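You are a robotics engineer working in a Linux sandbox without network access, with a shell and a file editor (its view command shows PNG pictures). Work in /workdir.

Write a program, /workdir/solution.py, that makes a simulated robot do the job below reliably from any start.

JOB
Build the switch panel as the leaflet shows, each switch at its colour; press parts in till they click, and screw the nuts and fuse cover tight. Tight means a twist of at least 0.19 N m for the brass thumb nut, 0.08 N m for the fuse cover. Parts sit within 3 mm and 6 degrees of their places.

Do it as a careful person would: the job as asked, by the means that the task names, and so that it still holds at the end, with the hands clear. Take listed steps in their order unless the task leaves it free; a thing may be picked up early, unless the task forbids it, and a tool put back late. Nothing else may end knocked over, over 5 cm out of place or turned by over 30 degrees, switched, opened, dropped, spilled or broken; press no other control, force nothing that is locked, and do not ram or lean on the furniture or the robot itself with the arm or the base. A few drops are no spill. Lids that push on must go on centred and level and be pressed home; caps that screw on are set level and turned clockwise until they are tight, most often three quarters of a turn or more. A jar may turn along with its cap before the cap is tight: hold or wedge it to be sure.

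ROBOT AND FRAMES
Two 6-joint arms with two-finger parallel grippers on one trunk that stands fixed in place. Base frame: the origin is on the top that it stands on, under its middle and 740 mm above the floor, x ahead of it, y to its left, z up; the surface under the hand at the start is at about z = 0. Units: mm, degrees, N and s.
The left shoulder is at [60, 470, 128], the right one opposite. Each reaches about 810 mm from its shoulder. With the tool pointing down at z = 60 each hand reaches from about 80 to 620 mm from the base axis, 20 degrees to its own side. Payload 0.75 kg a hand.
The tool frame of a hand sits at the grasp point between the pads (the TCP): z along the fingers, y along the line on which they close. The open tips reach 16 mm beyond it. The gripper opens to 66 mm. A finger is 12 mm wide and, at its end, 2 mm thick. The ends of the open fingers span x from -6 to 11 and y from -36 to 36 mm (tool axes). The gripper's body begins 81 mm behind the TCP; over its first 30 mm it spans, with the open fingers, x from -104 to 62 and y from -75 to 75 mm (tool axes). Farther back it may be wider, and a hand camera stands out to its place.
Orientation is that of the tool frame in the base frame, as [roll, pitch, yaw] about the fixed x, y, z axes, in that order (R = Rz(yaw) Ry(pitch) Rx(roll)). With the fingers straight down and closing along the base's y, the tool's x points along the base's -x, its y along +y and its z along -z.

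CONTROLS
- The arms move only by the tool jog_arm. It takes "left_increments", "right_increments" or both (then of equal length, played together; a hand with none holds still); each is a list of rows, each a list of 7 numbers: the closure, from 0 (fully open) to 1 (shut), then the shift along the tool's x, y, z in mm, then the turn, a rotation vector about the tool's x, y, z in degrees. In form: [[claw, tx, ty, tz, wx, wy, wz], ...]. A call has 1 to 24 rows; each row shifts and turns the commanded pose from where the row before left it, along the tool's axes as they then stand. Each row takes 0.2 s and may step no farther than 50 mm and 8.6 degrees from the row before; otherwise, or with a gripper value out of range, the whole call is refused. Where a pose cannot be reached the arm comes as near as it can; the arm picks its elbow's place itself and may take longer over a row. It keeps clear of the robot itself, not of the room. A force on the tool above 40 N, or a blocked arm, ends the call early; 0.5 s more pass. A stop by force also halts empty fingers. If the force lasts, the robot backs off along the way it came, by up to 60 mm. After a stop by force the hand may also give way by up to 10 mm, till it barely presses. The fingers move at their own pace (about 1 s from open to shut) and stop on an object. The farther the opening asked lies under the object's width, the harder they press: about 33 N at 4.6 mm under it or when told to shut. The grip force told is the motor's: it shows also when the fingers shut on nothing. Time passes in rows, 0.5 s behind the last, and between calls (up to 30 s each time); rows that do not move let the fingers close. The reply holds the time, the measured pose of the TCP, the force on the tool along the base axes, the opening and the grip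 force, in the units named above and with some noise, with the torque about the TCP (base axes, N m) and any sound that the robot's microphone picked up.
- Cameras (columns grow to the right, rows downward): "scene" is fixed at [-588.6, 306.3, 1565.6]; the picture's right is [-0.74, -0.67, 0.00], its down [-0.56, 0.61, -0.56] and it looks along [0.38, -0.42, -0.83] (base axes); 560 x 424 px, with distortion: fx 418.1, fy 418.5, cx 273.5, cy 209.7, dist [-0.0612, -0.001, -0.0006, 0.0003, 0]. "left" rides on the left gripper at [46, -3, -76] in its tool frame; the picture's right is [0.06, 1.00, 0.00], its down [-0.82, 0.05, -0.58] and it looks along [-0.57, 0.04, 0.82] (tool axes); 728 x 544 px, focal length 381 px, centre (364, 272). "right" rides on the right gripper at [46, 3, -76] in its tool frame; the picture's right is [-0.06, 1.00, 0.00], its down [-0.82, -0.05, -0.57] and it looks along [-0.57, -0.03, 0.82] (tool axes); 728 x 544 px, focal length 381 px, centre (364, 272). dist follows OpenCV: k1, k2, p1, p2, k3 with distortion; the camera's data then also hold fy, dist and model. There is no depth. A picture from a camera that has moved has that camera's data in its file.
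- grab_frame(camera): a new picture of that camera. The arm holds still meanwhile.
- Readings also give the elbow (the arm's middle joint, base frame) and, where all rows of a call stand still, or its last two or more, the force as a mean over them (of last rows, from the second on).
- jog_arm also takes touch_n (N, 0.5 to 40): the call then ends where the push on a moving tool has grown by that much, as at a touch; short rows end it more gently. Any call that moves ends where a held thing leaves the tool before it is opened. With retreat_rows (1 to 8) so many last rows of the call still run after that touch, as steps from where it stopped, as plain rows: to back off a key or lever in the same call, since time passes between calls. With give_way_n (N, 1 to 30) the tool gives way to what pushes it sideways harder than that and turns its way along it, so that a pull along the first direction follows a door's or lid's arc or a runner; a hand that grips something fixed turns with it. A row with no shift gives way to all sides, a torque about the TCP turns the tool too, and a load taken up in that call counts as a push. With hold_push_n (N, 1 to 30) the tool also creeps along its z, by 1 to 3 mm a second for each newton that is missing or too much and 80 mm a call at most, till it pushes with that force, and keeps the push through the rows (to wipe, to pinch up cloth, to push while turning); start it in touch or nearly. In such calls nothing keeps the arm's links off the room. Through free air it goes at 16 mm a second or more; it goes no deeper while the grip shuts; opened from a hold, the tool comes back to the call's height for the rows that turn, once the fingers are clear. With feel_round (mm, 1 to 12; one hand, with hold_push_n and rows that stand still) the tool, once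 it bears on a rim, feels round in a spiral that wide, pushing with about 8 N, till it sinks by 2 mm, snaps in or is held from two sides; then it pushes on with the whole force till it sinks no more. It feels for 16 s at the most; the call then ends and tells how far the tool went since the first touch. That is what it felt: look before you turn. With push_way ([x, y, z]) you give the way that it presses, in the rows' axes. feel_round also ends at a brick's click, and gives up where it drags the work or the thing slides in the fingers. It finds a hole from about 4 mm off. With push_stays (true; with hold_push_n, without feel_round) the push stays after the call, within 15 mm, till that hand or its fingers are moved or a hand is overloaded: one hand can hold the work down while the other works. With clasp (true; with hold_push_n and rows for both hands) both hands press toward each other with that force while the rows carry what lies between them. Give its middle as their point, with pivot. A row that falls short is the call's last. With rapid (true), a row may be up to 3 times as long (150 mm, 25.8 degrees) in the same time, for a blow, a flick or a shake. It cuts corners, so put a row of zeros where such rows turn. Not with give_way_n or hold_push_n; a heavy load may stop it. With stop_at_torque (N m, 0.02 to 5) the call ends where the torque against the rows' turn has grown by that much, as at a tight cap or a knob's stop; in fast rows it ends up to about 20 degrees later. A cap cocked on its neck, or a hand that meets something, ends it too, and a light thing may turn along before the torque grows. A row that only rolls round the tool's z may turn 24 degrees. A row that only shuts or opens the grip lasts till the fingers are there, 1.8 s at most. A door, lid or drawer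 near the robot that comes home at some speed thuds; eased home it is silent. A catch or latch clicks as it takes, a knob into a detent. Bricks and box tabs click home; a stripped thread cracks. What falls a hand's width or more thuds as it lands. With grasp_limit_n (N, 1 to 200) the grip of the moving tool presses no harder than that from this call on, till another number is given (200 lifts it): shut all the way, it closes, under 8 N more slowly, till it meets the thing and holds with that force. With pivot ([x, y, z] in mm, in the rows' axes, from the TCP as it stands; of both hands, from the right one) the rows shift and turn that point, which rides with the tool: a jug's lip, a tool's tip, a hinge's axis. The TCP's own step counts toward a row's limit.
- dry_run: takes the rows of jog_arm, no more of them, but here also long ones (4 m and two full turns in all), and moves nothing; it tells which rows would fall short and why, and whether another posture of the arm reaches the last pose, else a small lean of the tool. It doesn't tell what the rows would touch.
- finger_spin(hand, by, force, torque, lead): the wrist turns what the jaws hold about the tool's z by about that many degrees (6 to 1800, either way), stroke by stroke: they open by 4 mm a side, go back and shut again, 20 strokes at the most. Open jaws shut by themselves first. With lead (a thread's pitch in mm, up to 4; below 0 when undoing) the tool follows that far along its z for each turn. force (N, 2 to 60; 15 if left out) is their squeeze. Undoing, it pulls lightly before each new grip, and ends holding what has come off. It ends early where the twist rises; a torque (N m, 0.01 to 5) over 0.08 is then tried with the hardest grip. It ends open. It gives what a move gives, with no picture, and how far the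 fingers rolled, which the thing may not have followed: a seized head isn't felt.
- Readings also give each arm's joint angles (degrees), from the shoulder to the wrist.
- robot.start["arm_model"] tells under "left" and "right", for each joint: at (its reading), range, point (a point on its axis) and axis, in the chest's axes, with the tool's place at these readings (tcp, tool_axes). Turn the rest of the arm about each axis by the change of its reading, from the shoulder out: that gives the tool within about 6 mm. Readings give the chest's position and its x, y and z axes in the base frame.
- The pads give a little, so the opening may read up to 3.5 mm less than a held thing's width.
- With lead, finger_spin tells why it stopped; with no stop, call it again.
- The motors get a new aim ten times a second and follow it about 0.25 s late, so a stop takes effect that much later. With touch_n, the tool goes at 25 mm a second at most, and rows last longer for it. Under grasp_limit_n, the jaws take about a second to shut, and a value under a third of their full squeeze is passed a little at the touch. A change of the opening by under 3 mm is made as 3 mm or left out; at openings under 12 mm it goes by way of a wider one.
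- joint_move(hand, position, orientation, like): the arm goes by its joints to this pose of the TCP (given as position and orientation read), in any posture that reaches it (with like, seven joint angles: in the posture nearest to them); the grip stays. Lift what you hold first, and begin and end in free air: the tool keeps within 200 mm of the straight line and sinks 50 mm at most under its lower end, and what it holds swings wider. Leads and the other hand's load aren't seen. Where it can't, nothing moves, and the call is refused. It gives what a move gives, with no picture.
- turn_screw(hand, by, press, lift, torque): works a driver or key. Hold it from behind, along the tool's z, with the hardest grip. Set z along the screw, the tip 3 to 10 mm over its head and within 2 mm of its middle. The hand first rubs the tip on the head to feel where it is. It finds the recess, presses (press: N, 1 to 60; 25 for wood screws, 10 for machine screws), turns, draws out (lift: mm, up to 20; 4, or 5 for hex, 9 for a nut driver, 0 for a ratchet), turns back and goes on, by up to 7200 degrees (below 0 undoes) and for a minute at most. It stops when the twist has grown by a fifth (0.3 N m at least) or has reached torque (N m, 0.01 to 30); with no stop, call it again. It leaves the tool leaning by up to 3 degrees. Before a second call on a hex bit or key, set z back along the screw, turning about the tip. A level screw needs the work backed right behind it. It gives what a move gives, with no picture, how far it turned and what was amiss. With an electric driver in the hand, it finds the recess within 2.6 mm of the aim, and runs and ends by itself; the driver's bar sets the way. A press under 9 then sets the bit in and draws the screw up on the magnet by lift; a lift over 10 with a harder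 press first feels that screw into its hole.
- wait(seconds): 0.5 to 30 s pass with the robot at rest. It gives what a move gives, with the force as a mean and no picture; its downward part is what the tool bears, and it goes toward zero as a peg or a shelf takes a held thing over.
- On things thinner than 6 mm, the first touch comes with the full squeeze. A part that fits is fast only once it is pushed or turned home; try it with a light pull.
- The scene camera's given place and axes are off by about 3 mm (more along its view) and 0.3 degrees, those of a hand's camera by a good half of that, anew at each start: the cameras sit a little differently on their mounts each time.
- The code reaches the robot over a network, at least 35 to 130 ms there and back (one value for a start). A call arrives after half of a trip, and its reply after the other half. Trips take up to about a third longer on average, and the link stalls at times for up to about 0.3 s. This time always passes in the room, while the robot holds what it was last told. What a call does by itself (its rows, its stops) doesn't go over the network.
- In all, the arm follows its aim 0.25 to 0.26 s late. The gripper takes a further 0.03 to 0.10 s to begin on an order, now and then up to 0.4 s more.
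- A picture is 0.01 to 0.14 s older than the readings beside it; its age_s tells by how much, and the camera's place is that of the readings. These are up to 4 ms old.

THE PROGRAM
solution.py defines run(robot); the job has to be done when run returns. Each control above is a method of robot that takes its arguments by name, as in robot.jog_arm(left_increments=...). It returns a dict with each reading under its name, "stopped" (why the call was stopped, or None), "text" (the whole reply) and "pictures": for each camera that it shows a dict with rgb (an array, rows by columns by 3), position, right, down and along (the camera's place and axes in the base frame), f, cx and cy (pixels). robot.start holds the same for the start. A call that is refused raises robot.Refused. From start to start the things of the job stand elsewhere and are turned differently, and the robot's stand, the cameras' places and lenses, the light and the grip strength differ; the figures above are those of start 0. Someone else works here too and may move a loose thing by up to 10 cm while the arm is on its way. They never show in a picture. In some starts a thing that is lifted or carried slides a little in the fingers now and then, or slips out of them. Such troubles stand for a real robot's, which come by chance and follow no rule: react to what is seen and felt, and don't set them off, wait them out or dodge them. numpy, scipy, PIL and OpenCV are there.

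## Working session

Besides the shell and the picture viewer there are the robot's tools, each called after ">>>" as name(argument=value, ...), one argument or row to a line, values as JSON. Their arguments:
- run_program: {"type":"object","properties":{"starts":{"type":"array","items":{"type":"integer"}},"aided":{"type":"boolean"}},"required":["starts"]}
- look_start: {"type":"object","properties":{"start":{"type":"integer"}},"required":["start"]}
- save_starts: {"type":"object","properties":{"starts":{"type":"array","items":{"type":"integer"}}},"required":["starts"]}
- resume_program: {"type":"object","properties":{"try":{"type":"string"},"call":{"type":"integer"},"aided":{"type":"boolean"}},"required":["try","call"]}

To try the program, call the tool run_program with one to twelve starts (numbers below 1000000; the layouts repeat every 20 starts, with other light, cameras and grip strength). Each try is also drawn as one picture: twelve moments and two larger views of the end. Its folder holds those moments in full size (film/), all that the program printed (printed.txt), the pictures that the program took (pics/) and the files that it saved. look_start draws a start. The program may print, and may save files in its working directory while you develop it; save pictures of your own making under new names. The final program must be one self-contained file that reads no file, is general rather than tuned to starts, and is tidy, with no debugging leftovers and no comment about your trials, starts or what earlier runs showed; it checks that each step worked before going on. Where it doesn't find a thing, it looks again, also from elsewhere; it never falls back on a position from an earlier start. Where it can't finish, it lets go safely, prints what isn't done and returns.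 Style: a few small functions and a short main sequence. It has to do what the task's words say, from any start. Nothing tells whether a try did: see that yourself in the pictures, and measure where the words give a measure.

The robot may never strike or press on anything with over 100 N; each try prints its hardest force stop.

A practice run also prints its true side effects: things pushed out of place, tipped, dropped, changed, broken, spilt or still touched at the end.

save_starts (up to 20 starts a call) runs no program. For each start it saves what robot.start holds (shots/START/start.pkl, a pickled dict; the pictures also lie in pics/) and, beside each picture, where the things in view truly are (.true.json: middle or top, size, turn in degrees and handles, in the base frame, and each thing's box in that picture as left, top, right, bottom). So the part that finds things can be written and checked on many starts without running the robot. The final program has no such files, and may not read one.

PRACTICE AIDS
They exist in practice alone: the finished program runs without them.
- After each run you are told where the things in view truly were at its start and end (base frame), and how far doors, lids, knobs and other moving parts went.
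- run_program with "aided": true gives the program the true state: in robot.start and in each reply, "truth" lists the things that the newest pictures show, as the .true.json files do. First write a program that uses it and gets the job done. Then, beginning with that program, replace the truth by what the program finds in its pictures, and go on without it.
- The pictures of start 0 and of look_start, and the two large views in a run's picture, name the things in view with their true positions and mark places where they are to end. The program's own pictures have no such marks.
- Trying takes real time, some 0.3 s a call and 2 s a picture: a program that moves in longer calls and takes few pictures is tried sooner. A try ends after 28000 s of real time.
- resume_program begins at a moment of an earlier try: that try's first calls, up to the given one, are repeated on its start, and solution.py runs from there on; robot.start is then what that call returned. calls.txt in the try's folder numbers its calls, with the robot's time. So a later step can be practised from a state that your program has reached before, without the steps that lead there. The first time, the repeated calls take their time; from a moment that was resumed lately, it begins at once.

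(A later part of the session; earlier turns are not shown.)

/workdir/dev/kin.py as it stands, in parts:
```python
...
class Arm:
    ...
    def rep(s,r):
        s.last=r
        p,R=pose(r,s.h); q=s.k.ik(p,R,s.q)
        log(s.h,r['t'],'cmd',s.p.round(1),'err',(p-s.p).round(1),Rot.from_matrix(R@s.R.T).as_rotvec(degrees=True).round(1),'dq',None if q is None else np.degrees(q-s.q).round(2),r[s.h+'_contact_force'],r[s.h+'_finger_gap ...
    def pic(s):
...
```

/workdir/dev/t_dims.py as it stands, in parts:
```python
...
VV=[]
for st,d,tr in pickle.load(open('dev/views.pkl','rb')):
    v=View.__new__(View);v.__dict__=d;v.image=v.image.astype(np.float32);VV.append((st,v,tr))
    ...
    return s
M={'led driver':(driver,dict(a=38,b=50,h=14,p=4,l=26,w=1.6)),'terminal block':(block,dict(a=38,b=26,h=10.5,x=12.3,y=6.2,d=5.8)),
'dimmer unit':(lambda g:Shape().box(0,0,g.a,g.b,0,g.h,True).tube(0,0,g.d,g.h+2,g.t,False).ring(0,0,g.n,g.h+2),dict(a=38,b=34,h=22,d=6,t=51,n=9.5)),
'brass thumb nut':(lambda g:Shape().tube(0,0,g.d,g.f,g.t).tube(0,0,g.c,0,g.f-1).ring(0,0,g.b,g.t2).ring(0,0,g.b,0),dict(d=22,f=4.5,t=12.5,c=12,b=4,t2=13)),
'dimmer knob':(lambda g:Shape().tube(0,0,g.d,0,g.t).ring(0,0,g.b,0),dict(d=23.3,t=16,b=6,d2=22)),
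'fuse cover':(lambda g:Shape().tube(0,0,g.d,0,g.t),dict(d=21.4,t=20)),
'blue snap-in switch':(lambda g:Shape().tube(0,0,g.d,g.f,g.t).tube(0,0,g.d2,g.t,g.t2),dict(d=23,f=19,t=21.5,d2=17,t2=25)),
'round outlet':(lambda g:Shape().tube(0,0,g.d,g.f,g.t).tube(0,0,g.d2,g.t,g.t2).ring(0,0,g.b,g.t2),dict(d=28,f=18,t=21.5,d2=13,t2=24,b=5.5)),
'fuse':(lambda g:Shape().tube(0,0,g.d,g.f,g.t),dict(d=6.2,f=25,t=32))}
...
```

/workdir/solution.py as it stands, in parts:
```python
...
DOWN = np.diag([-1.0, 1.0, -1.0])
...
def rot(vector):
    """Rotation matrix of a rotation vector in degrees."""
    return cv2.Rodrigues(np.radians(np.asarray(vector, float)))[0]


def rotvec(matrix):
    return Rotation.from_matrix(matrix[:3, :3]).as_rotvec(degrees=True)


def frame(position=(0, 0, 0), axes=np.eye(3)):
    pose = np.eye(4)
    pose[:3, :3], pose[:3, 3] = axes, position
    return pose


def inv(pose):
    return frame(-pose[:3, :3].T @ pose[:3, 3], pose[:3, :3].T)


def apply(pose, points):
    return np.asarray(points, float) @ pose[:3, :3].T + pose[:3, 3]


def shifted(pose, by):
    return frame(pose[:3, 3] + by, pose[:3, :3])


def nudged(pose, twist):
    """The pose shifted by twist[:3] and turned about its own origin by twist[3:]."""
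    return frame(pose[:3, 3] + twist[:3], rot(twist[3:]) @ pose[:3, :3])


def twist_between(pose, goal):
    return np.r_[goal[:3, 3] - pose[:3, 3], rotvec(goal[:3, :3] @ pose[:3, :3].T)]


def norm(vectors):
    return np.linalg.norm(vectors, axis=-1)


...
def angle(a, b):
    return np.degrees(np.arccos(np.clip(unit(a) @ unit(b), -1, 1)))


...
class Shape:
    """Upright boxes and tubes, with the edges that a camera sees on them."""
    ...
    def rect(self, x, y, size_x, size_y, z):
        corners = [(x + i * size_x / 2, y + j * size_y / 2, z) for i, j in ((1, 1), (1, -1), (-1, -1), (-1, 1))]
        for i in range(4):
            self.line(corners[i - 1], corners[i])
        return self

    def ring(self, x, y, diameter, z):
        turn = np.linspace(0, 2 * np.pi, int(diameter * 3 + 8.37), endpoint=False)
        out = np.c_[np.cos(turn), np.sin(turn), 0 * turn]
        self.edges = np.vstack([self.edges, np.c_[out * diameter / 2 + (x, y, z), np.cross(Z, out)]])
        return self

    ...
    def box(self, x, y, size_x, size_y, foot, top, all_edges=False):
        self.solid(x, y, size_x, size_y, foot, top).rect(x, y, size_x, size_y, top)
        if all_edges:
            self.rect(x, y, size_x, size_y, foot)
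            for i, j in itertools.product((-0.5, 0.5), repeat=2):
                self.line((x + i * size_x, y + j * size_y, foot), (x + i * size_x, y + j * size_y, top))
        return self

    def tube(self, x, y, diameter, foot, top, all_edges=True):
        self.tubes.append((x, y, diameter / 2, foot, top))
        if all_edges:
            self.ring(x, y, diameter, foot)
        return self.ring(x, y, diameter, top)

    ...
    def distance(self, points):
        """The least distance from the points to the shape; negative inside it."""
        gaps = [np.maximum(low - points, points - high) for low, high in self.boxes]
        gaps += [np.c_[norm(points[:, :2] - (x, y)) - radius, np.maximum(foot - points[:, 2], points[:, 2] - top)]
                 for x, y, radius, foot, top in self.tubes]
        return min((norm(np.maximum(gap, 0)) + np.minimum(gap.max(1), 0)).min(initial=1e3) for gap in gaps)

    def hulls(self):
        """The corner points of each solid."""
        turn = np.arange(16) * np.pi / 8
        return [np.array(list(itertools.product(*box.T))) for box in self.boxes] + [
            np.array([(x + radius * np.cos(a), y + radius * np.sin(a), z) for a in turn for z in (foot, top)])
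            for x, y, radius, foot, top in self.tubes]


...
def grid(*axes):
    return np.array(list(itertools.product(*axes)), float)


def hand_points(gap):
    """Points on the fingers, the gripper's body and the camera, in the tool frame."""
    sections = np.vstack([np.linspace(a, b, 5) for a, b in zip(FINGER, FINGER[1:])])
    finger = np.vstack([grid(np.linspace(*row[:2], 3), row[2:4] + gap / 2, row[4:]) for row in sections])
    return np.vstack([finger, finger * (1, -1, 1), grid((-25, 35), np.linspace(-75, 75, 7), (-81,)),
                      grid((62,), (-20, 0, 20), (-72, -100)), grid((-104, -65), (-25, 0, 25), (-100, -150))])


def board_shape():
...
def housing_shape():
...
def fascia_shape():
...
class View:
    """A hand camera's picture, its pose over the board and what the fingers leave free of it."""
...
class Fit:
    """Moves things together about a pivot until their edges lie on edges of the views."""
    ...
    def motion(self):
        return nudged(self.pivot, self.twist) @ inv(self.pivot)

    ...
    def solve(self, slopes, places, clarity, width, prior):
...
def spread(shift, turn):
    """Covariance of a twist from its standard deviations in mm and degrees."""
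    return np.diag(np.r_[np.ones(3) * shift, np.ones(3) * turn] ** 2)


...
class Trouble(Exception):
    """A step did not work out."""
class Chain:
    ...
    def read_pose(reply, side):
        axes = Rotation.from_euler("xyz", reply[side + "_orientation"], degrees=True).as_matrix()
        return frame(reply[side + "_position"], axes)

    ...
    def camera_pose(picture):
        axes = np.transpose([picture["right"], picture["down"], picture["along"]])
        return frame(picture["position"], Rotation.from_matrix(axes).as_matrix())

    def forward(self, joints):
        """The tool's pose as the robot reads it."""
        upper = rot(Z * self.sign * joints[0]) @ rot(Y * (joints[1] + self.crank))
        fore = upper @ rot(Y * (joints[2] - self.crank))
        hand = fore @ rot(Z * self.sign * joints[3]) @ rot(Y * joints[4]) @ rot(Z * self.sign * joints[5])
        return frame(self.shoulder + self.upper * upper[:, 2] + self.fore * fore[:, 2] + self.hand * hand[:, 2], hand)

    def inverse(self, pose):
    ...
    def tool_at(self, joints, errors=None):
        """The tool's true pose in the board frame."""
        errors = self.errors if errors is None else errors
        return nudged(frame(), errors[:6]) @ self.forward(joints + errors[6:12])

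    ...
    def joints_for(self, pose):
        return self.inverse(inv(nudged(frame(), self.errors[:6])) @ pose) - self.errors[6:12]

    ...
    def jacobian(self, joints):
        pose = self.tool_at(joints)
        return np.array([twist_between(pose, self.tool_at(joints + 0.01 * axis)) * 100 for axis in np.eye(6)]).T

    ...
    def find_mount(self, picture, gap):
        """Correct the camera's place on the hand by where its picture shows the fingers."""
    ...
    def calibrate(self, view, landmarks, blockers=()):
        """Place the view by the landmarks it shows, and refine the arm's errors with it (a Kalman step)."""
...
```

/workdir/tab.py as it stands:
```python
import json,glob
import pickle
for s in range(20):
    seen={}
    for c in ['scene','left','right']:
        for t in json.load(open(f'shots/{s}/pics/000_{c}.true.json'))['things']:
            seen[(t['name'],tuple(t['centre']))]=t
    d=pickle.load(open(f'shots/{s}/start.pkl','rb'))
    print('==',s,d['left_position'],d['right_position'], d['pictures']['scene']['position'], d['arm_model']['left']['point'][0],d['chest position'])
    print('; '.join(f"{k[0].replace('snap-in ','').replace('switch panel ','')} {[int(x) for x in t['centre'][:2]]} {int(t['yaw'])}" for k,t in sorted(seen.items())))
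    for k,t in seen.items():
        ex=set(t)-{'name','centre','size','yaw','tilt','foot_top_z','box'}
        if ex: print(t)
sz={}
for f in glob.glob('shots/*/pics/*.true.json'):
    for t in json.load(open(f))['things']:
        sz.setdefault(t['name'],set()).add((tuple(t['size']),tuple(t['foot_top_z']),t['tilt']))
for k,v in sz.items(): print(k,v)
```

```bash
cd /workdir
cat > src/c_kit.py <<'EOF'


# ---------------------------------------------------------------- the kit

WORK_DISTANCE = 320
BOARD_TOP = 15


class Thing:
    def __init__(self, name, shape, pose=None):
        self.name, self.shape, self.pose = name, shape, pose

    def moved(self, motion):
        return Thing(self.name, self.shape, motion @ self.pose)


class Part(Thing):
    """A part of the panel.

    grip: its width between the fingers, the height at which they hold it and how far they reach past that.
    seat: where its foot belongs along and above the housing, and how far above that it first meets something.
    """

    def __init__(self, name, shape, grip, seat, torque=0):
        super().__init__(name, shape)
        self.width, self.waist, self.reach = grip
        self.seat, self.entry = frame((0, *seat[:2])), seat[2]
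        self.torque, self.round, self.fitted = torque, not shape.boxes, False


def kit():
    """The parts in the leaflet's order."""
    block = Shape().box(0, 0, 37.4, 25.4, 0, 10.8, True)
    for x, y in grid((-12.2, 0, 12.2), (-6.3, 6.3)):
        block.ring(x, y, 5, 11.2)
    dimmer = Shape().box(0, 0, 37.3, 33.3, 0, 22, True).tube(0, 0, 9, 22, 24, False).tube(0, 0, 6, 24, 50.5, False)
    driver = Shape().box(0, 0, 37.6, 49.6, 0, 14, True)
    for y in range(-16, 17, 4):
        driver.rect(0, y, 26, 1.5, 14)
    nut = Shape().tube(0, 0, 14, 0, 4).tube(0, 0, 23.7, 4, 13).ring(0, 0, 4.6, 13)
    switch = Shape().tube(0, 0, 19, 0, 19.5).tube(0, 0, 23, 19.5, 21.8).tube(0, 0, 16.4, 21.8, 24.8)
    outlet = Shape().tube(0, 0, 21.5, 0, 18).tube(0, 0, 28, 18, 21).tube(0, 0, 13.5, 21, 24).ring(0, 0, 5.4, 24)
    return [Part("terminal block", block, (26, 8.5, 3.5), (-64, 3, 3)),
            Part("dimmer", dimmer, (34, 16, 7), (-4, 3, 3)),
            Part("LED driver", driver, (50, 10, 4.5), (70, 3, 3)),
            Part("fascia", fascia_shape(), (58, 3, 7), (0, 38, 16)),
            Part("left nut", nut, (24, 8.5, 4.5), (131, 44, 9), 0.19),
            Part("right nut", nut, (24, 8.5, 4.5), (-131, 44, 9), 0.19),
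            Part("red switch", switch, (23, 20.7, 3.5), (96, 24.5, 19.5)),
            Part("green switch", switch, (23, 20.7, 3.5), (64, 24.5, 19.5)),
            Part("blue switch", switch, (23, 20.7, 3.5), (32, 24.5, 19.5)),
            Part("knob", Shape().tube(0, 0, 23.2, 0, 16), (23.5, 11, 6), (-4, 45, 8.5)),
            Part("outlet", outlet, (28, 19.5, 4), (-42, 26, 18)),
            Part("fuse", Shape().tube(0, 0, 5.8, 0, 32).ring(0, 0, 5.8, 26.3), (6, 27, 5), (-86, 28, 24)),
            Part("fuse cover", Shape().tube(0, 0, 21.5, 0, 20), (22, 14, 7), (-86, 44, 16), 0.08)]
EOF
cat > src/f_motion.py <<'EOF'


class Arm(Chain):
    """Moves one arm, allowing for the friction and softness of its joints."""

    PLAY = np.array([0.37, 0.62, 0.5, 0.17, 0.15, 0.3])
    SAG = np.array([0, 0.9, 0.5, 0, 0, 0])
    STIFFNESS = np.array([3, 5.9, 5, 1.5, 1.45, 1])

    def __init__(self, robot, side):
        super().__init__(robot.start, side)
        self.robot, self.side, self.closure = robot, side, 0.0
        self.held, self.hold, self.clicks = None, None, 0
        self.note(robot.start)
        self.aim = self.joints
        self.find_mount(robot.start["pictures"][side], self.gap)

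    @property
    def pose(self):
        return self.tool_at(self.joints)

    def note(self, reply):
        self.reply, self.gap = reply, reply[self.side + "_finger_gap"]
        self.joints = self.inverse(self.read_pose(reply, self.side))
        self.clicks += "click" in reply["text"]

    def jog(self, aims, **options):
        """Lead the motors through these joint angles."""
        poses = [self.forward(aim - self.SAG) for aim in [self.aim, *aims]]
        steps = [inv(a) @ b for a, b in zip(poses, poses[1:])]
        rows = [np.r_[self.closure, step[:3, 3], rotvec(step)].tolist() for step in steps]
        self.aim = aims[-1]
        for first in range(0, len(rows), 24):
            self.note(self.robot.jog_arm(**{self.side + "_increments": rows[first:first + 24]}, **options))
            if self.reply["stopped"]:
                self.aim = self.joints
                raise Trouble(f"the {self.side} arm stopped: {self.reply['stopped']}")

    def follow(self, path):
        """Take the joints along a path, each motor leading its joint by the friction's share."""
        start, lead, aims = self.joints, self.aim - self.joints, []
        most = self.PLAY + 0.2
        for before, after in zip([start, *path], path):
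            way = np.sign(after - before)
            lead = np.where(abs(after - before) > 0.03, way * np.maximum(self.PLAY, way * lead), lead).clip(-most, most)
            aims.append(after + lead)
        self.jog(aims)
        if abs(np.array(path) - start).max() < 8:
            lead = (self.aim - self.joints).clip(-most, most)
        self.aim = self.joints + lead

    def line(self, start, goal, step=25, ease=True):
        """Joint angles along a straight line, in steps of so many mm that get shorter toward the end."""
        twist = twist_between(start, goal)
        length = max(norm(twist[:3]), norm(twist[3:]) * step / 6, 0.01)
        left = [0.0]
        while left[-1] < length:
            left.append(left[-1] + (min(step, 1 + 1.2 * left[-1]) if ease else step))
        return [self.joints_for(nudged(start, twist * (1 - rest / left[-1]))) for rest in left[-2::-1]]

    def move(self, goal, step=25):
        self.follow(self.line(self.pose, goal, step))

    def settle(self, goal, within=0.35):
        """Bring the tool exactly over the goal; the wrist alone takes out the last millimetres."""
        for _ in range(10):
            miss = twist_between(self.pose, goal)
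            if norm(miss[:2]) > 2.5 or abs(miss[2]) > 2.5 * within:
                self.move(goal)
            elif norm(miss[:2]) > within or abs(miss[5]) > within:
                wrist = np.linalg.solve(self.jacobian(self.joints)[[0, 1, 5], 3:], miss[[0, 1, 5]])
                self.follow([self.joints + np.r_[0, 0, 0, wrist.clip(-2, 2)]])
            else:
                return

    def bear(self, pose, force):
        """The aim at which the tool, standing at this pose, presses straight down with that force."""
        joints = self.joints_for(pose)
        return joints - force * np.degrees(self.jacobian(joints)[2]) / 1000 / self.STIFFNESS

    def open(self, gap, **options):
        self.closure = float(np.clip(1 - gap / 66, 0, 1))
        self.jog([self.aim] * 2, **options)

    def picture(self):
        picture = self.robot.grab_frame(camera=self.side)["pictures"][self.side]
        self.joints = self.inverse(self.camera_pose(picture) @ inv(self.reported_mount))
        return View(picture, self.joints, self.mount, self.gap)
EOF
cat > src/g_bench.py <<'EOF'


# ---------------------------------------------------------------- the bench

def pointing(position, yaw=0, pitch=0):
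    """A tool pose with the fingers down, pitched so that the camera looks more steeply, and turned."""
    return frame(position, rot(Z * yaw) @ rot(Y * pitch) @ DOWN)


class Bench:
    """All that is known about the work, in the frame of the board: x ahead, y to the left, z up from the table."""

    def __init__(self, robot):
        self.arms = [Arm(robot, "left"), Arm(robot, "right")]
        self.board = Thing("board", board_shape(), frame())
        self.housing = Thing("housing", housing_shape(), frame((-65, 0, BOARD_TOP)))
        self.parts = kit()
        self.fascia = next(part for part in self.parts if part.name == "fascia")
        self.fascia.pose = frame((50, 0, 37))
        self.busy = None

    def things(self, but=None):
        held = [arm.held for arm in self.arms]
        return [self.board, self.housing] + [
            part for part in self.parts if part.pose is not None and part is not but and part not in held]

    def gaps(self, points, but=None):
        """The distances from the points to the table, the leaflet, the arms' feet and each thing."""
        x, _, z = points.T
        gaps = [z.min(), (0.9 * np.maximum(168 + 0.45 * z - x, z - 280)).min()]
        gaps += [np.maximum(norm((points - arm.foot)[:, :2]) - np.where(z < 30, 105, 75), z - 190).min()
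                 for arm in self.arms]
        for thing in self.things(but):
            local = apply(inv(thing.pose), points)
            if thing in (self.board, self.housing, self.fascia) or norm(local).min() < 70:
                gaps.append(thing.shape.distance(local[local[:, 2] < 70]))
        return np.array(gaps)

    def strain(self, arm, pose, gap, but=None):
        """How awkward a tool pose is; infinite where it is out of reach or the hand would touch something."""
        leeway, lean = arm.leeway(pose), angle(pose[:3, 2], -Z)
        if leeway < 0 or lean > 62:
            return np.inf
        gaps = self.gaps(apply(pose, hand_points(gap)), but)
        if gaps.min() < 0.5:
            return np.inf
        wrist = arm.joints_for(pose)[[3, 5]] / (60, 130)
        return (lean / 25) ** 2 + wrist @ wrist + 3 * np.exp(-leeway / 5) + 8 * np.exp(-gaps / 3).sum()

    def route(self, arm, goal, height):
        """Joint angles for going up to that height, across and down to the goal."""
        first, last = (shifted(pose, Z * max(height - pose[2, 3], 0)) for pose in (arm.pose, goal))
        a, b = (arm.joints_for(pose).clip(*arm.limits.T) for pose in (first, last))
        across = np.linspace(a, b, 2 + int(abs(b - a) @ (1.6, 1.3, 1.3, 0.8, 0.8, 0.8) / 7))
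        return [*arm.line(arm.pose, arm.tool_at(a), ease=False), *across[1:], *arm.line(arm.tool_at(b), goal)]

    def travel(self, arm, goal):
        """Take the tool to the goal over all that stands on the table, with the other arm out of the way."""
        if self.busy not in (None, arm):
            self.park(self.busy)
        self.busy = arm
        body = hand_points(arm.gap)
        if arm.held:
            body = np.vstack([body, *(apply(arm.hold, hull) for hull in arm.held.shape.hulls())])
        needed = min(20, *(self.gaps(apply(pose, body)).min() - 2 for pose in (arm.pose, goal)))
        for height in (0, 110, 135, 160, 200, 250):
            path = self.route(arm, goal, height)
            if all(self.gaps(apply(arm.tool_at(joints), body)).min() > needed for joints in path):
                break
        arm.follow(path)
        arm.settle(goal, 2)

    def park(self, arm):
        self.travel(arm, pointing(arm.foot + (240, 0, 260)))
        self.busy = None

    def look(self, arm):
        """A picture from the arm's camera, placed by the board and what stands on it."""
        view, things = arm.picture(), self.things()
        landmarks = [thing for thing in things if thing in (self.board, self.housing, self.fascia)]
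        if arm.held:
            things.append(Thing("load", arm.held.shape, arm.pose @ arm.hold))
        view.fit = arm.calibrate(view, landmarks, things)
        return view
EOF
cat > dev/x2.py <<'EOF'

import pickle,time
def log(*a): print(*a,file=open('log.txt','a'))
TR={};VIEWS=[]
_note=Arm.note
def note(s,r):
    _note(s,r)
    x=[l for l in r['text'].split('\n') if not l.startswith(('left_','right_','chest','t:'))]
    if x: log('   TEXT',r['t'],x)
Arm.note=note
def upd(r):
    T={}
    for t in r.get('truth') or []: T.setdefault(t['name'],[]).append(t)
    for n,ts in T.items():
        TR[n]=ts+[o for o in TR.get(n,[]) if 'nut' in n and len(ts)<2 and norm(np.subtract(o['centre'],ts[0]['centre']))>10][:1]
NAMES={'terminal block':'terminal block','dimmer':'dimmer unit','LED driver':'led driver','fascia':'plywood fascia','left nut':'brass thumb nut','right nut':'brass thumb nut','knob':'dimmer knob','outlet':'round outlet','fuse':'fuse','fuse cover':'fuse cover',**{c+' switch':c+' snap-in switch' for c in('red','green','blue')}}
def true_pose(p,k=0):
    b=np.array(TR['switch panel board'][0]['centre'])*(1,1,0);t=TR[NAMES[p.name]][k]
    return frame((*(np.array(t['centre'])-b)[:2],t['foot_top_z'][0]),rot(Z*(t['yaw']+90)))
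def grasp(part,yaw,pitch): return pointing((0,0,part.waist),yaw,pitch)@frame((-3,0,part.reach-16))
def best(B,arm,part,pose,pitch,gap,lift=0):
    c=[(B.strain(arm,shifted(pose@grasp(part,y,pitch),Z*lift),gap,part),y) for y in range(0,360,15 if part.round else 180)]
    return min(c)
def run(robot):
    np.set_printoptions(suppress=True,linewidth=200,precision=2);cv2.setNumThreads(1)
    gf=robot.grab_frame
    class R:
        def __getattr__(s,k): return getattr(robot,k)
        def grab_frame(s,**k): r=gf(**k);upd(r);return r
    upd(robot.start)
    B=Bench(R())
    try: work(B)
    finally: pickle.dump(VIEWS,open('views.pkl','wb'))
def look(B,arm,tag=''):
    v=B.look(arm);d=dict(v.__dict__);d['maps']={};d['image']=v.image.round().astype(np.uint8);d.pop('fit')
    VIEWS.append((tag,d,arm.pose,[(t.name,t.pose) for t in B.things()]+([(arm.held.name,arm.pose@arm.hold)] if arm.held else [])))
    log('  look',len(VIEWS)-1,tag,'q %.2f n %d'%(v.fit.quality,v.fit.count),v.fit.twist);return v
def st(arm,goal,tag): log('  ',tag,arm.reply['t'],-twist_between(arm.pose,goal),arm.reply[arm.side+'_contact_force'],arm.reply[arm.side+'_moment'],arm.gap)
def work(B):
    for arm in B.arms: B.park(arm)
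    for arm,sg in zip(B.arms,(1,-1)):
        if sg<0: arm.errors[:3]=B.arms[0].errors[:3]
        D=arm.doubt.copy();V=[]
        for P in (pointing((-60,sg*150,240),-sg*30,15),pointing((-60,sg*260,260),0,25),pointing((-40,sg*100,160),-sg*80,0),pointing((-80,sg*120,130),0,-15),pointing((-100,sg*240,200),0,30)):
            B.travel(arm,P);V.append(look(B,arm,'survey'))
        arm.doubt=np.minimum(D,.5)
        for v in V: arm.calibrate(v,B.things())
        log(arm.errors)
    for p in B.parts:
        if p is not B.fascia: p.pose=true_pose(p,-(p.name=='right nut'))
    for p in B.parts:
        try: one(B,p)
        except Trouble as e:
            log('TROUBLE',e);a=B.busy;a.open(p.width+8);a.held=None;a.move(shifted(a.pose,60*Z))
    B.park(B.busy)
def one(B,p):
    seat=B.housing.pose@p.seat;C=[]
    for arm in B.arms:
        for pitch in ((0,) if p.torque else range(-30,31,10)):
            a,b=best(B,arm,p,p.pose,pitch,min(66,p.width+14)),best(B,arm,p,seat,pitch,p.width+6,5)
            C.append((a[0]+b[0],pitch,a[1],b[1],arm))
    c,pitch,y0,y1,arm=min(C,key=lambda c:c[0]);log('==',p.name,arm.side,c,pitch,y0,y1)
    if c==np.inf: return
    B.travel(arm,shifted(p.pose@grasp(p,y0,pitch),Z*45));arm.open(66)
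    v=look(B,arm,'hover '+p.name)
    if p is not B.fascia:
        tp=min((true_pose(p,k) for k in range(len(TR[NAMES[p.name]]))),key=lambda t:norm(t[:3,3]-p.pose[:3,3]))
        if norm(tp[:3,3]-p.pose[:3,3])>5: p.pose=tp;log('moved');return one(B,p)
    f=Fit([v],[p],p.pose[:3,3],spread((2,2,.3),(.1,.1,3)),B.things());p.pose=f.motion@p.pose;log('  fit',f.quality,f.twist)
    arm.open(p.width+14);G=p.pose@grasp(p,y0,pitch)
    arm.settle(shifted(G,Z*25),1);arm.move(G,10);arm.settle(G,.5);st(arm,G,'at grasp');arm.open(0);st(arm,G,'shut')
    arm.held=p;arm.hold=inv(arm.pose)@p.pose;arm.hold[1,3]=0
    look(B,arm,'shut '+p.name)
    arm.move(shifted(G,Z*40),10);st(arm,G,'lifted')
    target=seat@frame(axes=rot(Z*(y1-y0)))
    top=max(p.entry,35 if p.seat[2,3]<10 else 0)
    B.travel(arm,shifted(target,Z*(top+25))@inv(arm.hold))
    for h in (top+8,top+3):
        arm.settle(shifted(target,Z*h)@inv(arm.hold),.5)
        v=look(B,arm,'held '+p.name);R6=np.kron(np.eye(2),arm.pose[:3,:3])
        t=Thing('x',p.shape,arm.pose@arm.hold)
        f=Fit([v],[t],apply(t.pose,Z*p.waist),R6@spread((1,.5,.5),(.5,2,.5))@R6.T);log('  inhand',f.quality,R6.T@f.twist)
        arm.hold=inv(arm.pose)@f.motion@t.pose
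    T=target@inv(arm.hold)
    arm.settle(shifted(T,Z*(top+2)),.3);st(arm,T,'aligned')
    if top>p.entry: arm.move(shifted(T,Z*6),3);st(arm,T,'in');arm.settle(shifted(T,Z*6),.4)
    z=p.entry+2
    while z>-4:
        z-=3;arm.move(shifted(T,Z*z),1.5);st(arm,T,'down %.0f'%z)
        if arm.pose[2,3]-T[2,3]>z+2.2: break
    for F in (6,12,20) if not p.torque else (6,):
        P=shifted(T,Z*(arm.pose[2,3]-T[2,3]));arm.jog(np.linspace(arm.aim,arm.bear(P,F),4)[1:]);st(arm,T,'press %d'%F)
    look(B,arm,'pressed '+p.name);log('  truth',TR[NAMES[p.name]])
    if p.torque:
        for k in range(3):
            arm.note(arm.robot.finger_spin(hand=arm.side,by=720,force=20,torque=p.torque*1.3,lead=1));st(arm,T,'spun');look(B,arm,'spun');log('  truth',TR[NAMES[p.name]])
            if 'tight' in arm.reply['text'] or arm.reply['stopped']: break
        arm.aim=arm.joints
    else:
        arm.jog(np.linspace(arm.aim,arm.joints,4)[1:])
    arm.open(p.width+7);arm.held=None;p.pose=target
    arm.move(shifted(arm.pose,Z*(top+15)),8);look(B,arm,'released '+p.name);log('  truth',TR[NAMES[p.name]])
    if p.round and not p.torque:
        arm.open(0);H=max(t[4] for t in p.shape.tubes)
        P=frame(apply(target,Z*H),T[:3,:3])@frame((-3,0,-16));arm.settle(shifted(P,Z*15));arm.move(shifted(P,Z*1),2);st(arm,P,'on top')
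        for F in (6,12,18,24,30):
            Q=shifted(P,Z*(arm.pose[2,3]-P[2,3]));arm.jog(np.linspace(arm.aim,arm.bear(Q,F),4)[1:]);st(arm,P,'press %d'%F)
        arm.jog(np.linspace(arm.aim,arm.joints,4)[1:]);arm.move(shifted(P,Z*30));arm.open(50);look(B,arm,'done '+p.name);log('  truth',TR[NAMES[p.name]])
EOF
cat src/*.py dev/x2.py > solution.py; python3 tab.py 2>/dev/null | head -30 | cut -c1-220
```

```text
== 0 [333.9, 115.1, 232.8] [336.0, -249.2, 235.2] [-588.6  306.3 1565.6] [60.0, 470.0, -48.0] [-0.0, 0.1, 128.0]
blue switch [310, 275] -90; brass thumb nut [256, -319] 83; brass thumb nut [478, -138] -167; dimmer knob [225, -117] -147; fuse cover [348, -337] 17; green switch [310, 325] -90; led driver [214, 345] 113; panel housing
== 1 [339.6, 96.4, 264.7] [309.7, -167.9, 234.0] [-1149.    869.5  1215.8] [60.0, 470.0, -48.0] [-0.0, -0.0, 128.0]
blue switch [210, 275] -90; brass thumb nut [403, -232] -101; dimmer knob [72, -190] -115; dimmer unit [91, 271] -55; fuse cover [257, -216] -178; green switch [210, 325] -90; led driver [103, 137] 131; panel housing [20
== 2 [278.5, 75.5, 269.8] [310.8, -168.1, 274.6] [-1442.6   608.7  1236. ] [60.0, 470.0, -48.0] [-0.0, 0.0, 127.9]
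blue switch [260, 275] -90; brass thumb nut [174, 61] 29; brass thumb nut [454, -129] -60; dimmer knob [425, -187] -96; dimmer unit [437, 43] 62; fuse cover [386, -385] 143; green switch [260, 325] -90; led driver [462, 
== 3 [319.7, 150.6, 233.6] [323.7, -138.0, 233.7] [-125.9 1161.4  367.4] [60.0, 470.0, -48.0] [-0.1, -0.0, 127.9]
blue switch [260, 275] -90; brass thumb nut [391, -319] 7; brass thumb nut [441, -320] 83; dimmer knob [129, -121] -135; dimmer unit [437, 31] -97; fuse cover [408, -177] -18; green switch [260, 325] -90; led driver [197
== 4 [275.8, 87.6, 281.6] [297.5, -191.3, 268.4] [-730.   452.9 1277.3] [60.0, 470.0, -48.0] [-0.1, -0.2, 128.1]
blue switch [310, 275] -90; brass thumb nut [382, -185] 35; brass thumb nut [490, -308] 58; dimmer knob [238, -45] -76; dimmer unit [235, 73] 164; fuse [260, -258] -90; green switch [310, 325] -90; led driver [485, 76] -
== 5 [332.7, 117.1, 233.4] [334.4, -250.8, 259.2] [-423.4  739.8 1158. ] [60.0, 470.0, -48.0] [0.1, -0.1, 127.9]
blue switch [310, 275] -90; brass thumb nut [282, -159] 174; brass thumb nut [481, -74] 80; dimmer knob [321, -245] 23; dimmer unit [373, 342] -168; fuse cover [464, -251] -79; green switch [310, 325] -90; led driver [22
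== 6 [276.9, 80.2, 276.0] [275.1, -222.9, 323.2] [-256.1 1062.4  569.4] [60.0, 470.0, -48.0] [0.1, 0.0, 127.9]
blue switch [310, 225] -90; brass thumb nut [176, -224] 0; brass thumb nut [281, -409] 121; dimmer knob [498, -230] 97; dimmer unit [295, 342] -180; fuse [260, -308] -90; fuse cover [216, -317] 101; green switch [310, 27
== 7 [350.2, 40.9, 232.6] [297.3, -190.7, 278.0] [-279.1  579.4 1370.3] [60.0, 470.0, -48.0] [0.0, -0.1, 127.9]
blue switch [310, 225] -90; brass thumb nut [491, -233] 39; brass thumb nut [513, -161] 2; dimmer knob [475, -60] 9; dimmer unit [374, 310] -88; fuse [260, -308] -90; fuse cover [240, -378] -34; green switch [310, 275] -
== 8 [378.6, 244.8, 234.6] [329.6, -122.0, 233.4] [-349.5  369.6 1155.7] [60.0, 470.0, -48.0] [-0.1, 0.1, 128.0]
blue switch [210, 275] -90; brass thumb nut [116, -3] -30; brass thumb nut [396, 58] -15; dimmer knob [358, -257] 38; dimmer unit [395, 238] -127; fuse cover [368, -170] -148; green switch [210, 325] -90; led driver [331
== 9 [343.2, 81.0, 232.9] [427.1, -340.2, 234.6] [-743.3  692.8 1062.3] [60.0, 470.0, -48.0] [0.1, -0.0, 128.1]
blue switch [210, 275] -90; brass thumb nut [97, -275] 165; brass thumb nut [333, -319] -72; dimmer knob [118, -95] -52; dimmer unit [406, 181] 150; fuse cover [144, -293] 115; green switch [210, 325] -90; led driver [13
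== 10 [348.5, 53.8, 232.2] [278.9, -218.2, 293.2] [-427.2 1052.4 1384.7] [60.0, 470.0, -48.0] [-0.1, -0.0, 128.0]
blue switch [310, 225] -90; brass thumb nut [212, -303] 159; brass thumb nut [506, -54] 44; dimmer knob [326, -343] 22; dimmer unit [391, 235] 97; fuse [260, -308] -90; fuse cover [302, -251] -93; green switch [310, 275]
== 11 [336.5, 107.5, 233.2] [304.9, -177.2, 234.0] [-545.5  568.2 1418.8] [60.0, 470.0, -48.0] [-0.0, 0.0, 127.9]
blue switch [210, 275] -90; brass thumb nut [374, -311] -13; brass thumb nut [404, -148] -49; dimmer knob [344, -218] -19; dimmer unit [370, 369] 91; green switch [210, 325] -90; led driver [105, 260] -131; panel housing
== 12 [348.4, 50.9, 232.5] [389.1, -279.9, 234.5] [-117.4  903.   826.7] [60.0, 470.0, -48.0] [-0.1, -0.2, 128.0]
blue switch [310, 225] -90; brass thumb nut [215, -120] 95; brass thumb nut [218, -280] 166; dimmer knob [363, -413] -23; dimmer unit [382, 140] -166; fuse cover [294, -398] 8; green switch [310, 275] -90; panel housing 
== 13 [343.4, 78.7, 232.6] [297.6, -190.5, 292.7] [ 99.1 848.5 486.8] [60.0, 470.0, -48.0] [0.0, 0.3, 127.9]
blue switch [310, 325] -90; brass thumb nut [212, 5] -120; brass thumb nut [340, -313] -148; dimmer knob [238, -248] -151; dimmer unit [430, 419] -59; fuse [260, -208] -90; fuse cover [444, -299] -80; green switch [310, 
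== 14 [342.3, 85.0, 232.5] [265.8, -110.8, 281.4] [-244.6  935.9 1005.5] [60.0, 470.0, -48.0] [0.1, 0.0, 127.9]
blue switch [310, 275] -90; brass thumb nut [303, -240] -4; brass thumb nut [401, -297] -135; dimmer knob [386, -234] 14; dimmer unit [269, 393] 157; fuse [260, -258] -90; fuse cover [213, -234] -109; green switch [310, 
```

>>> run_program(
  starts=[15],
  aided=true,
)

```text
start 15: the program ran to its end; ended at 1052 s after 814 calls; force stops 1, the hardest at 40 N; side effects: none; picture: runs/008_start15/film.png
truly, at the start (base frame, mm): led driver middle [352.0, 281.0, 22.0], turned -95.0 degrees; dimmer unit middle [143.0, 246.0, 41.0], turned -160.0 degrees; plywood fascia middle [320.0, 10.0, 37.0], turned -90.0 degrees; terminal block middle [389.0, 30.0, 21.0], turned -81.0 degrees; brass thumb nut middle [413.0, -213.0, 22.0], turned 3.0 degrees; brass thumb nut middle [405.0, -275.0, 22.0], turned 2.0 degrees; red snap-in switch middle [210.0, 225.0, 31.0], turned -90.0 degrees; green snap-in switch middle [210.0, 325.0, 31.0], turned -90.0 degrees; blue snap-in switch middle [210.0, 275.0, 31.0], turned -90.0 degrees; round outlet middle [160.0, -205.0, 33.0], turned -90.0 degrees; dimmer knob middle [225.0, -308.0, 23.0], turned -5.0 degrees; fuse cover middle [357.0, -211.0, 25.0], turned 161.0 degrees; switch panel board middle [270.0, 10.0, 19.0], turned -90.0 degrees; panel housing middle [205.0, 10.0, 42.0], turned -90.0 degrees; switch panel leaflet middle [566.0, -47.0, 133.0], turned -91.0 degrees
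truly, at the end (base frame, mm): led driver middle [205.0, 80.0, 28.0], turned -90.0 degrees; dimmer unit middle [204.0, 6.0, 47.0], turned -90.0 degrees; plywood fascia middle [124.0, 4.0, 37.0], turned -37.0 degrees; fuse middle [-13.0, -123.0, 3.0], turned -2.0 degrees; terminal block middle [205.0, -54.0, 27.0], turned 90.0 degrees; brass thumb nut middle [413.0, -213.0, 22.0], turned 3.0 degrees; brass thumb nut middle [160.0, -120.0, 22.0], turned 24.0 degrees; green snap-in switch middle [214.0, 70.0, 45.0], turned 178.0 degrees; blue snap-in switch middle [209.0, 39.0, 31.0], turned -136.0 degrees; round outlet middle [199.0, -26.0, 34.0], turned -101.0 degrees; dimmer knob middle [204.0, 6.0, 68.0], turned 32.0 degrees; fuse cover middle [23.0, -133.0, 11.0], turned 168.0 degrees
```

```bash
cd /workdir; sed -e 's/  */ /g' runs/008_start15/log.txt | cut -c1-175 | head -122
```

```text
 TEXT 5.4 ["left joints allow a turn about the tool's z of: [190.0, -150.0]"]
 TEXT 9.4 ["left joints allow a turn about the tool's z of: [170.0, -170.0]"]
 TEXT 10.1 ["left joints allow a turn about the tool's z of: [170.0, -170.0]"]
 TEXT 15.5 ["right joints allow a turn about the tool's z of: [160.0, -180.0]"]
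 TEXT 17.9 ["right joints allow a turn about the tool's z of: [170.0, -170.0]"]
 TEXT 23.2 ["left joints allow a turn about the tool's z of: [190.0, -150.0]"]
 TEXT 25.6 ["left joints allow a turn about the tool's z of: [200.0, -140.0]"]
 TEXT 26.4 ["left joints allow a turn about the tool's z of: [200.0, -140.0]"]
 look 0 survey q 0.83 n 1408 [-48.28 10.45 -0.53 1.03 -0.63 -0.84]
 TEXT 31.0 ["left joints allow a turn about the tool's z of: [210.0, -130.0]"]
 TEXT 31.7 ["left joints allow a turn about the tool's z of: [210.0, -130.0]"]
 look 1 survey q 0.82 n 813 [ 0.54 -0.13 0.59 0.03 0.09 0.02]
 TEXT 37.4 ["left joints allow a turn about the tool's z of: [150.0, -190.0]"]
 TEXT 38.2 ["left joints allow a turn about the tool's z of: [150.0, -190.0]"]
 TEXT 39.0 ["left joints allow a turn about the tool's z of: [160.0, -190.0]"]
 look 2 survey q 0.82 n 2003 [-0.33 -0.49 1.01 0.03 0.09 -0.15]
 TEXT 44.4 ["left joints allow a turn about the tool's z of: [250.0, -90.0]"]
 look 3 survey q 0.87 n 1356 [ 0.11 -0.36 -0.24 -0.09 -0.09 0.1 ]
 TEXT 49.9 ["left joints allow a turn about the tool's z of: [220.0, -130.0]"]
 look 4 survey q 0.87 n 584 [-0.1 -0.04 -0.12 -0.02 -0.06 0. ]
[-269.77 -9.13 -0.9 0.06 -0.29 0.14 -0.34 -0.03 0.16 1.52 -0.61 0.36 -0.08 0.39 0.21 -0.1 0.02 -0.06]
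 TEXT 55.8 ["left joints allow a turn about the tool's z of: [170.0, -170.0]"]
 TEXT 61.2 ["right joints allow a turn about the tool's z of: [150.0, -190.0]"]
 TEXT 63.7 ["right joints allow a turn about the tool's z of: [140.0, -200.0]"]
 look 5 survey q 0.79 n 1431 [ 3.05 -1.87 2.19 -0.39 2.56 -2.32]
 TEXT 68.2 ["right joints allow a turn about the tool's z of: [120.0, -220.0]"]
 TEXT 69.3 ["right joints allow a turn about the tool's z of: [120.0, -220.0]"]
 TEXT 70.3 ["right joints allow a turn about the tool's z of: [120.0, -220.0]"]
 look 6 survey q 0.76 n 770 [ 2.48 -0.18 0.24 -0.04 0.13 0.1 ]
 TEXT 76.0 ["right joints allow a turn about the tool's z of: [180.0, -160.0]"]
 TEXT 76.7 ["right joints allow a turn about the tool's z of: [180.0, -160.0]"]
 TEXT 77.9 ["right joints allow a turn about the tool's z of: [180.0, -160.0]"]
 TEXT 78.8 ["right joints allow a turn about the tool's z of: [180.0, -160.0]"]
 TEXT 79.8 ["right joints allow a turn about the tool's z of: [180.0, -160.0]"]
 look 7 survey q 0.77 n 2030 [ 0.15 0.17 0.85 -0.26 -0.03 0.16]
 TEXT 85.3 ["right joints allow a turn about the tool's z of: [90.0, -260.0]"]
 look 8 survey q 0.84 n 1228 [-0.29 -0.48 -0.13 -0.24 -0.1 -0.03]
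 TEXT 90.8 ["right joints allow a turn about the tool's z of: [120.0, -220.0]"]
 TEXT 91.9 ["right joints allow a turn about the tool's z of: [120.0, -220.0]"]
 TEXT 92.7 ["right joints allow a turn about the tool's z of: [120.0, -220.0]"]
 look 9 survey q 0.83 n 517 [-0.17 0.06 -0.09 0.04 -0.07 -0.01]
[-278.38 -8.41 -1.76 -0.3 0.14 0.55 0.15 -0.45 0.21 -2.27 -1.39 -1.92 0.55 0.06 0.73 0.18 -0.13 -0.01]
== terminal block left 3.823289200414705 0 180 0
 TEXT 98.6 ["right joints allow a turn about the tool's z of: [170.0, -170.0]"]
 TEXT 99.4 ["right joints allow a turn about the tool's z of: [170.0, -170.0]"]
 TEXT 104.8 ["left joints allow a turn about the tool's z of: [120.0, -230.0]"]
 TEXT 110.1 ["left joints allow a turn about the tool's z of: [60.0, -280.0]"]
 TEXT 111.5 ["left joints allow a turn about the tool's z of: [50.0, -290.0]"]
 TEXT 112.8 ["left joints allow a turn about the tool's z of: [50.0, -290.0]"]
 TEXT 113.8 ["left joints allow a turn about the tool's z of: [50.0, -290.0]"]
 look 10 hover terminal block q 0.75 n 1260 [-0.03 -0.64 0.65 0.06 0.03 0.01]
 fit 0.7749880822150832 [ 0.19 -0. 0.16 0. -0.01 0.21]
 TEXT 115.3 ["left joints allow a turn about the tool's z of: [50.0, -290.0]"]
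 TEXT 116.8 ["left joints allow a turn about the tool's z of: [50.0, -290.0]"]
 TEXT 118.4 ["left joints allow a turn about the tool's z of: [50.0, -290.0]"]
 TEXT 119.3 ["left joints allow a turn about the tool's z of: [50.0, -290.0]"]
 TEXT 120.3 ["left joints allow a turn about the tool's z of: [50.0, -290.0]"]
 TEXT 121.5 ["left joints allow a turn about the tool's z of: [50.0, -290.0]"]
 TEXT 122.2 ["left joints allow a turn about the tool's z of: [50.0, -290.0]"]
 TEXT 123.0 ["left joints allow a turn about the tool's z of: [50.0, -290.0]"]
 TEXT 123.7 ["left joints allow a turn about the tool's z of: [50.0, -290.0]"]
 TEXT 124.5 ["left joints allow a turn about the tool's z of: [50.0, -290.0]"]
 TEXT 125.5 ["left joints allow a turn about the tool's z of: [50.0, -290.0]"]
 TEXT 126.4 ["left joints allow a turn about the tool's z of: [50.0, -290.0]"]
 TEXT 127.2 ["left joints allow a turn about the tool's z of: [50.0, -290.0]"]
 at grasp 127.2 [-0.43 0.16 -0.94 -0.05 -0.29 0.26] [1.1, -0.7, -1.1] [0.0, -0.04, 0.0] 40.0
 TEXT 128.5 ["left joints allow a turn about the tool's z of: [50.0, -290.0]"]
 shut 128.5 [-0.72 -0.14 -0.93 -0.17 -0.21 0.26] [1.2, -2.6, -0.1] [0.0, -0.03, 0.01] 24.8
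 look 11 shut terminal block q 0.80 n 260 [ 0.11 0.14 0. 0.01 0.05 -0. ]
 TEXT 130.6 ["left joints allow a turn about the tool's z of: [50.0, -290.0]"]
 lifted 130.6 [ 0.17 -1.36 38.78 0.35 0.19 0.06] [0.4, -1.1, -2.3] [0.02, -0.03, 0.0] 24.8
 TEXT 136.0 ["left joints allow a turn about the tool's z of: [200.0, -140.0]"]
 TEXT 138.5 ["left joints allow a turn about the tool's z of: [250.0, -100.0]"]
 TEXT 139.7 ["left joints allow a turn about the tool's z of: [240.0, -100.0]"]
 TEXT 140.7 ["left joints allow a turn about the tool's z of: [240.0, -100.0]"]
 TEXT 142.0 ["left joints allow a turn about the tool's z of: [250.0, -100.0]"]
 TEXT 143.0 ["left joints allow a turn about the tool's z of: [250.0, -100.0]"]
 TEXT 144.1 ["left joints allow a turn about the tool's z of: [250.0, -100.0]"]
 TEXT 145.3 ["left joints allow a turn about the tool's z of: [250.0, -100.0]"]
 TEXT 146.2 ["left joints allow a turn about the tool's z of: [240.0, -100.0]"]
 TEXT 147.4 ["left joints allow a turn about the tool's z of: [240.0, -100.0]"]
 TEXT 148.2 ["left joints allow a turn about the tool's z of: [240.0, -100.0]"]
 TEXT 148.9 ["left joints allow a turn about the tool's z of: [240.0, -100.0]"]
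 TEXT 150.1 ["left joints allow a turn about the tool's z of: [250.0, -100.0]"]
 TEXT 151.0 ["left joints allow a turn about the tool's z of: [240.0, -100.0]"]
 look 12 held terminal block q 0.79 n 863 [ 0.34 0.06 -0.34 0.04 0.01 0.02]
 inhand 0.5868364957979196 [ 0.53 0.29 1.79 0.19 1.43 -0.31]
 TEXT 152.3 ["left joints allow a turn about the tool's z of: [250.0, -100.0]"]
 look 13 held terminal block q 0.79 n 875 [ 0.1 0.25 -0.33 0.04 -0. 0.02]
 inhand 0.6836487264063946 [-0.22 -0.14 0.85 -0. 0.65 -0.03]
 TEXT 153.1 ["left joints allow a turn about the tool's z of: [240.0, -100.0]"]
 TEXT 153.9 ["left joints allow a turn about the tool's z of: [240.0, -100.0]"]
 TEXT 154.7 ["left joints allow a turn about the tool's z of: [250.0, -100.0]"]
 TEXT 155.8 ["left joints allow a turn about the tool's z of: [250.0, -100.0]"]
 TEXT 157.0 ["left joints allow a turn about the tool's z of: [250.0, -100.0]"]
 TEXT 157.9 ["left joints allow a turn about the tool's z of: [250.0, -100.0]"]
 TEXT 158.7 ["left joints allow a turn about the tool's z of: [250.0, -100.0]"]
 TEXT 159.5 ["left joints allow a turn about the tool's z of: [250.0, -100.0]"]
 TEXT 160.2 ["left joints allow a turn about the tool's z of: [250.0, -100.0]"]
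 TEXT 161.2 ["left joints allow a turn about the tool's z of: [240.0, -100.0]"]
 aligned 161.2 [ 2.54 2.22 37.7 0.22 -0.06 0.02] [-1.1, 4.9, -0.7] [-0.02, -0.04, 0.02] 24.8
 TEXT 164.1 ["left joints allow a turn about the tool's z of: [250.0, -100.0]"]
 in 164.1 [ 0.68 -0.1 5.83 0.23 0.43 0.33] [0.4, -0.9, 0.6] [0.0, 0.0, -0.03] 24.8
 TEXT 164.9 ["left joints allow a turn about the tool's z of: [240.0, -100.0]"]
 TEXT 165.8 ["left joints allow a turn about the tool's z of: [250.0, -100.0]"]
 TEXT 166.8 ["left joints allow a turn about the tool's z of: [250.0, -100.0]"]
 TEXT 167.8 ["left joints allow a turn about the tool's z of: [250.0, -100.0]"]
 TEXT 168.5 ["left joints allow a turn about the tool's z of: [250.0, -100.0]"]
 TEXT 169.9 ["left joints allow a turn about the tool's z of: [250.0, -100.0]"]
 down 2 169.9 [-0.42 -0.17 4.12 -0.07 0.03 -0.06] [1.0, -2.0, 9.5] [0.04, 0.04, 0.03] 24.8
 TEXT 171.2 ["left joints allow a turn about the tool's z of: [250.0, -100.0]"]
 down -1 171.2 [-0.41 -0.27 3.91 -0.17 -0.07 -0.06] [0.0, 2.5, 12.0] [0.14, 0.08, 0.06] 24.8
 TEXT 172.4 ["left joints allow a turn about the tool's z of: [250.0, -100.0]"]
 press 6 172.4 [-0.21 -0.27 4.02 -0.27 -0.07 -0.06] [0.6, -0.4, 11.0] [0.07, 0.16, -0.02] 24.8
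 TEXT 173.6 ["left joints allow a turn about the tool's z of: [250.0, -100.0]"]
 press 12 173.6 [-0.21 -0.27 3.92 -0.27 -0.07 -0.06] [0.6, -0.3, 13.7] [0.02, 0.07, 0.0] 24.8
 TEXT 174.7 ["left joints allow a turn about the tool's z of: [250.0, -100.0]", 'heard: snap']
 press 20 174.7 [ 0.39 0.34 2.71 -0.17 -0.17 -0.05] [0.5, -1.2, 17.0] [0.06, 0.11, -0.01] 24.8
 look 14 pressed terminal block q 0.76 n 709 [ 0.33 -0.34 -0.16 0.01 0. 0. ]
 truth [{'name': 'terminal block', 'centre': [205.0, -54.0, 27.0], 'size': [26.0, 38.0, 11.0], 'yaw': 90.0, 'tilt': 0, 'foot_top_z': [21.0, 32.0]}]
 TEXT 176.0 ["left joints allow a turn about the tool's z of: [250.0, -100.0]"]
 TEXT 178.0 ["left joints allow a turn about the tool's z of: [250.0, -100.0]"]
```

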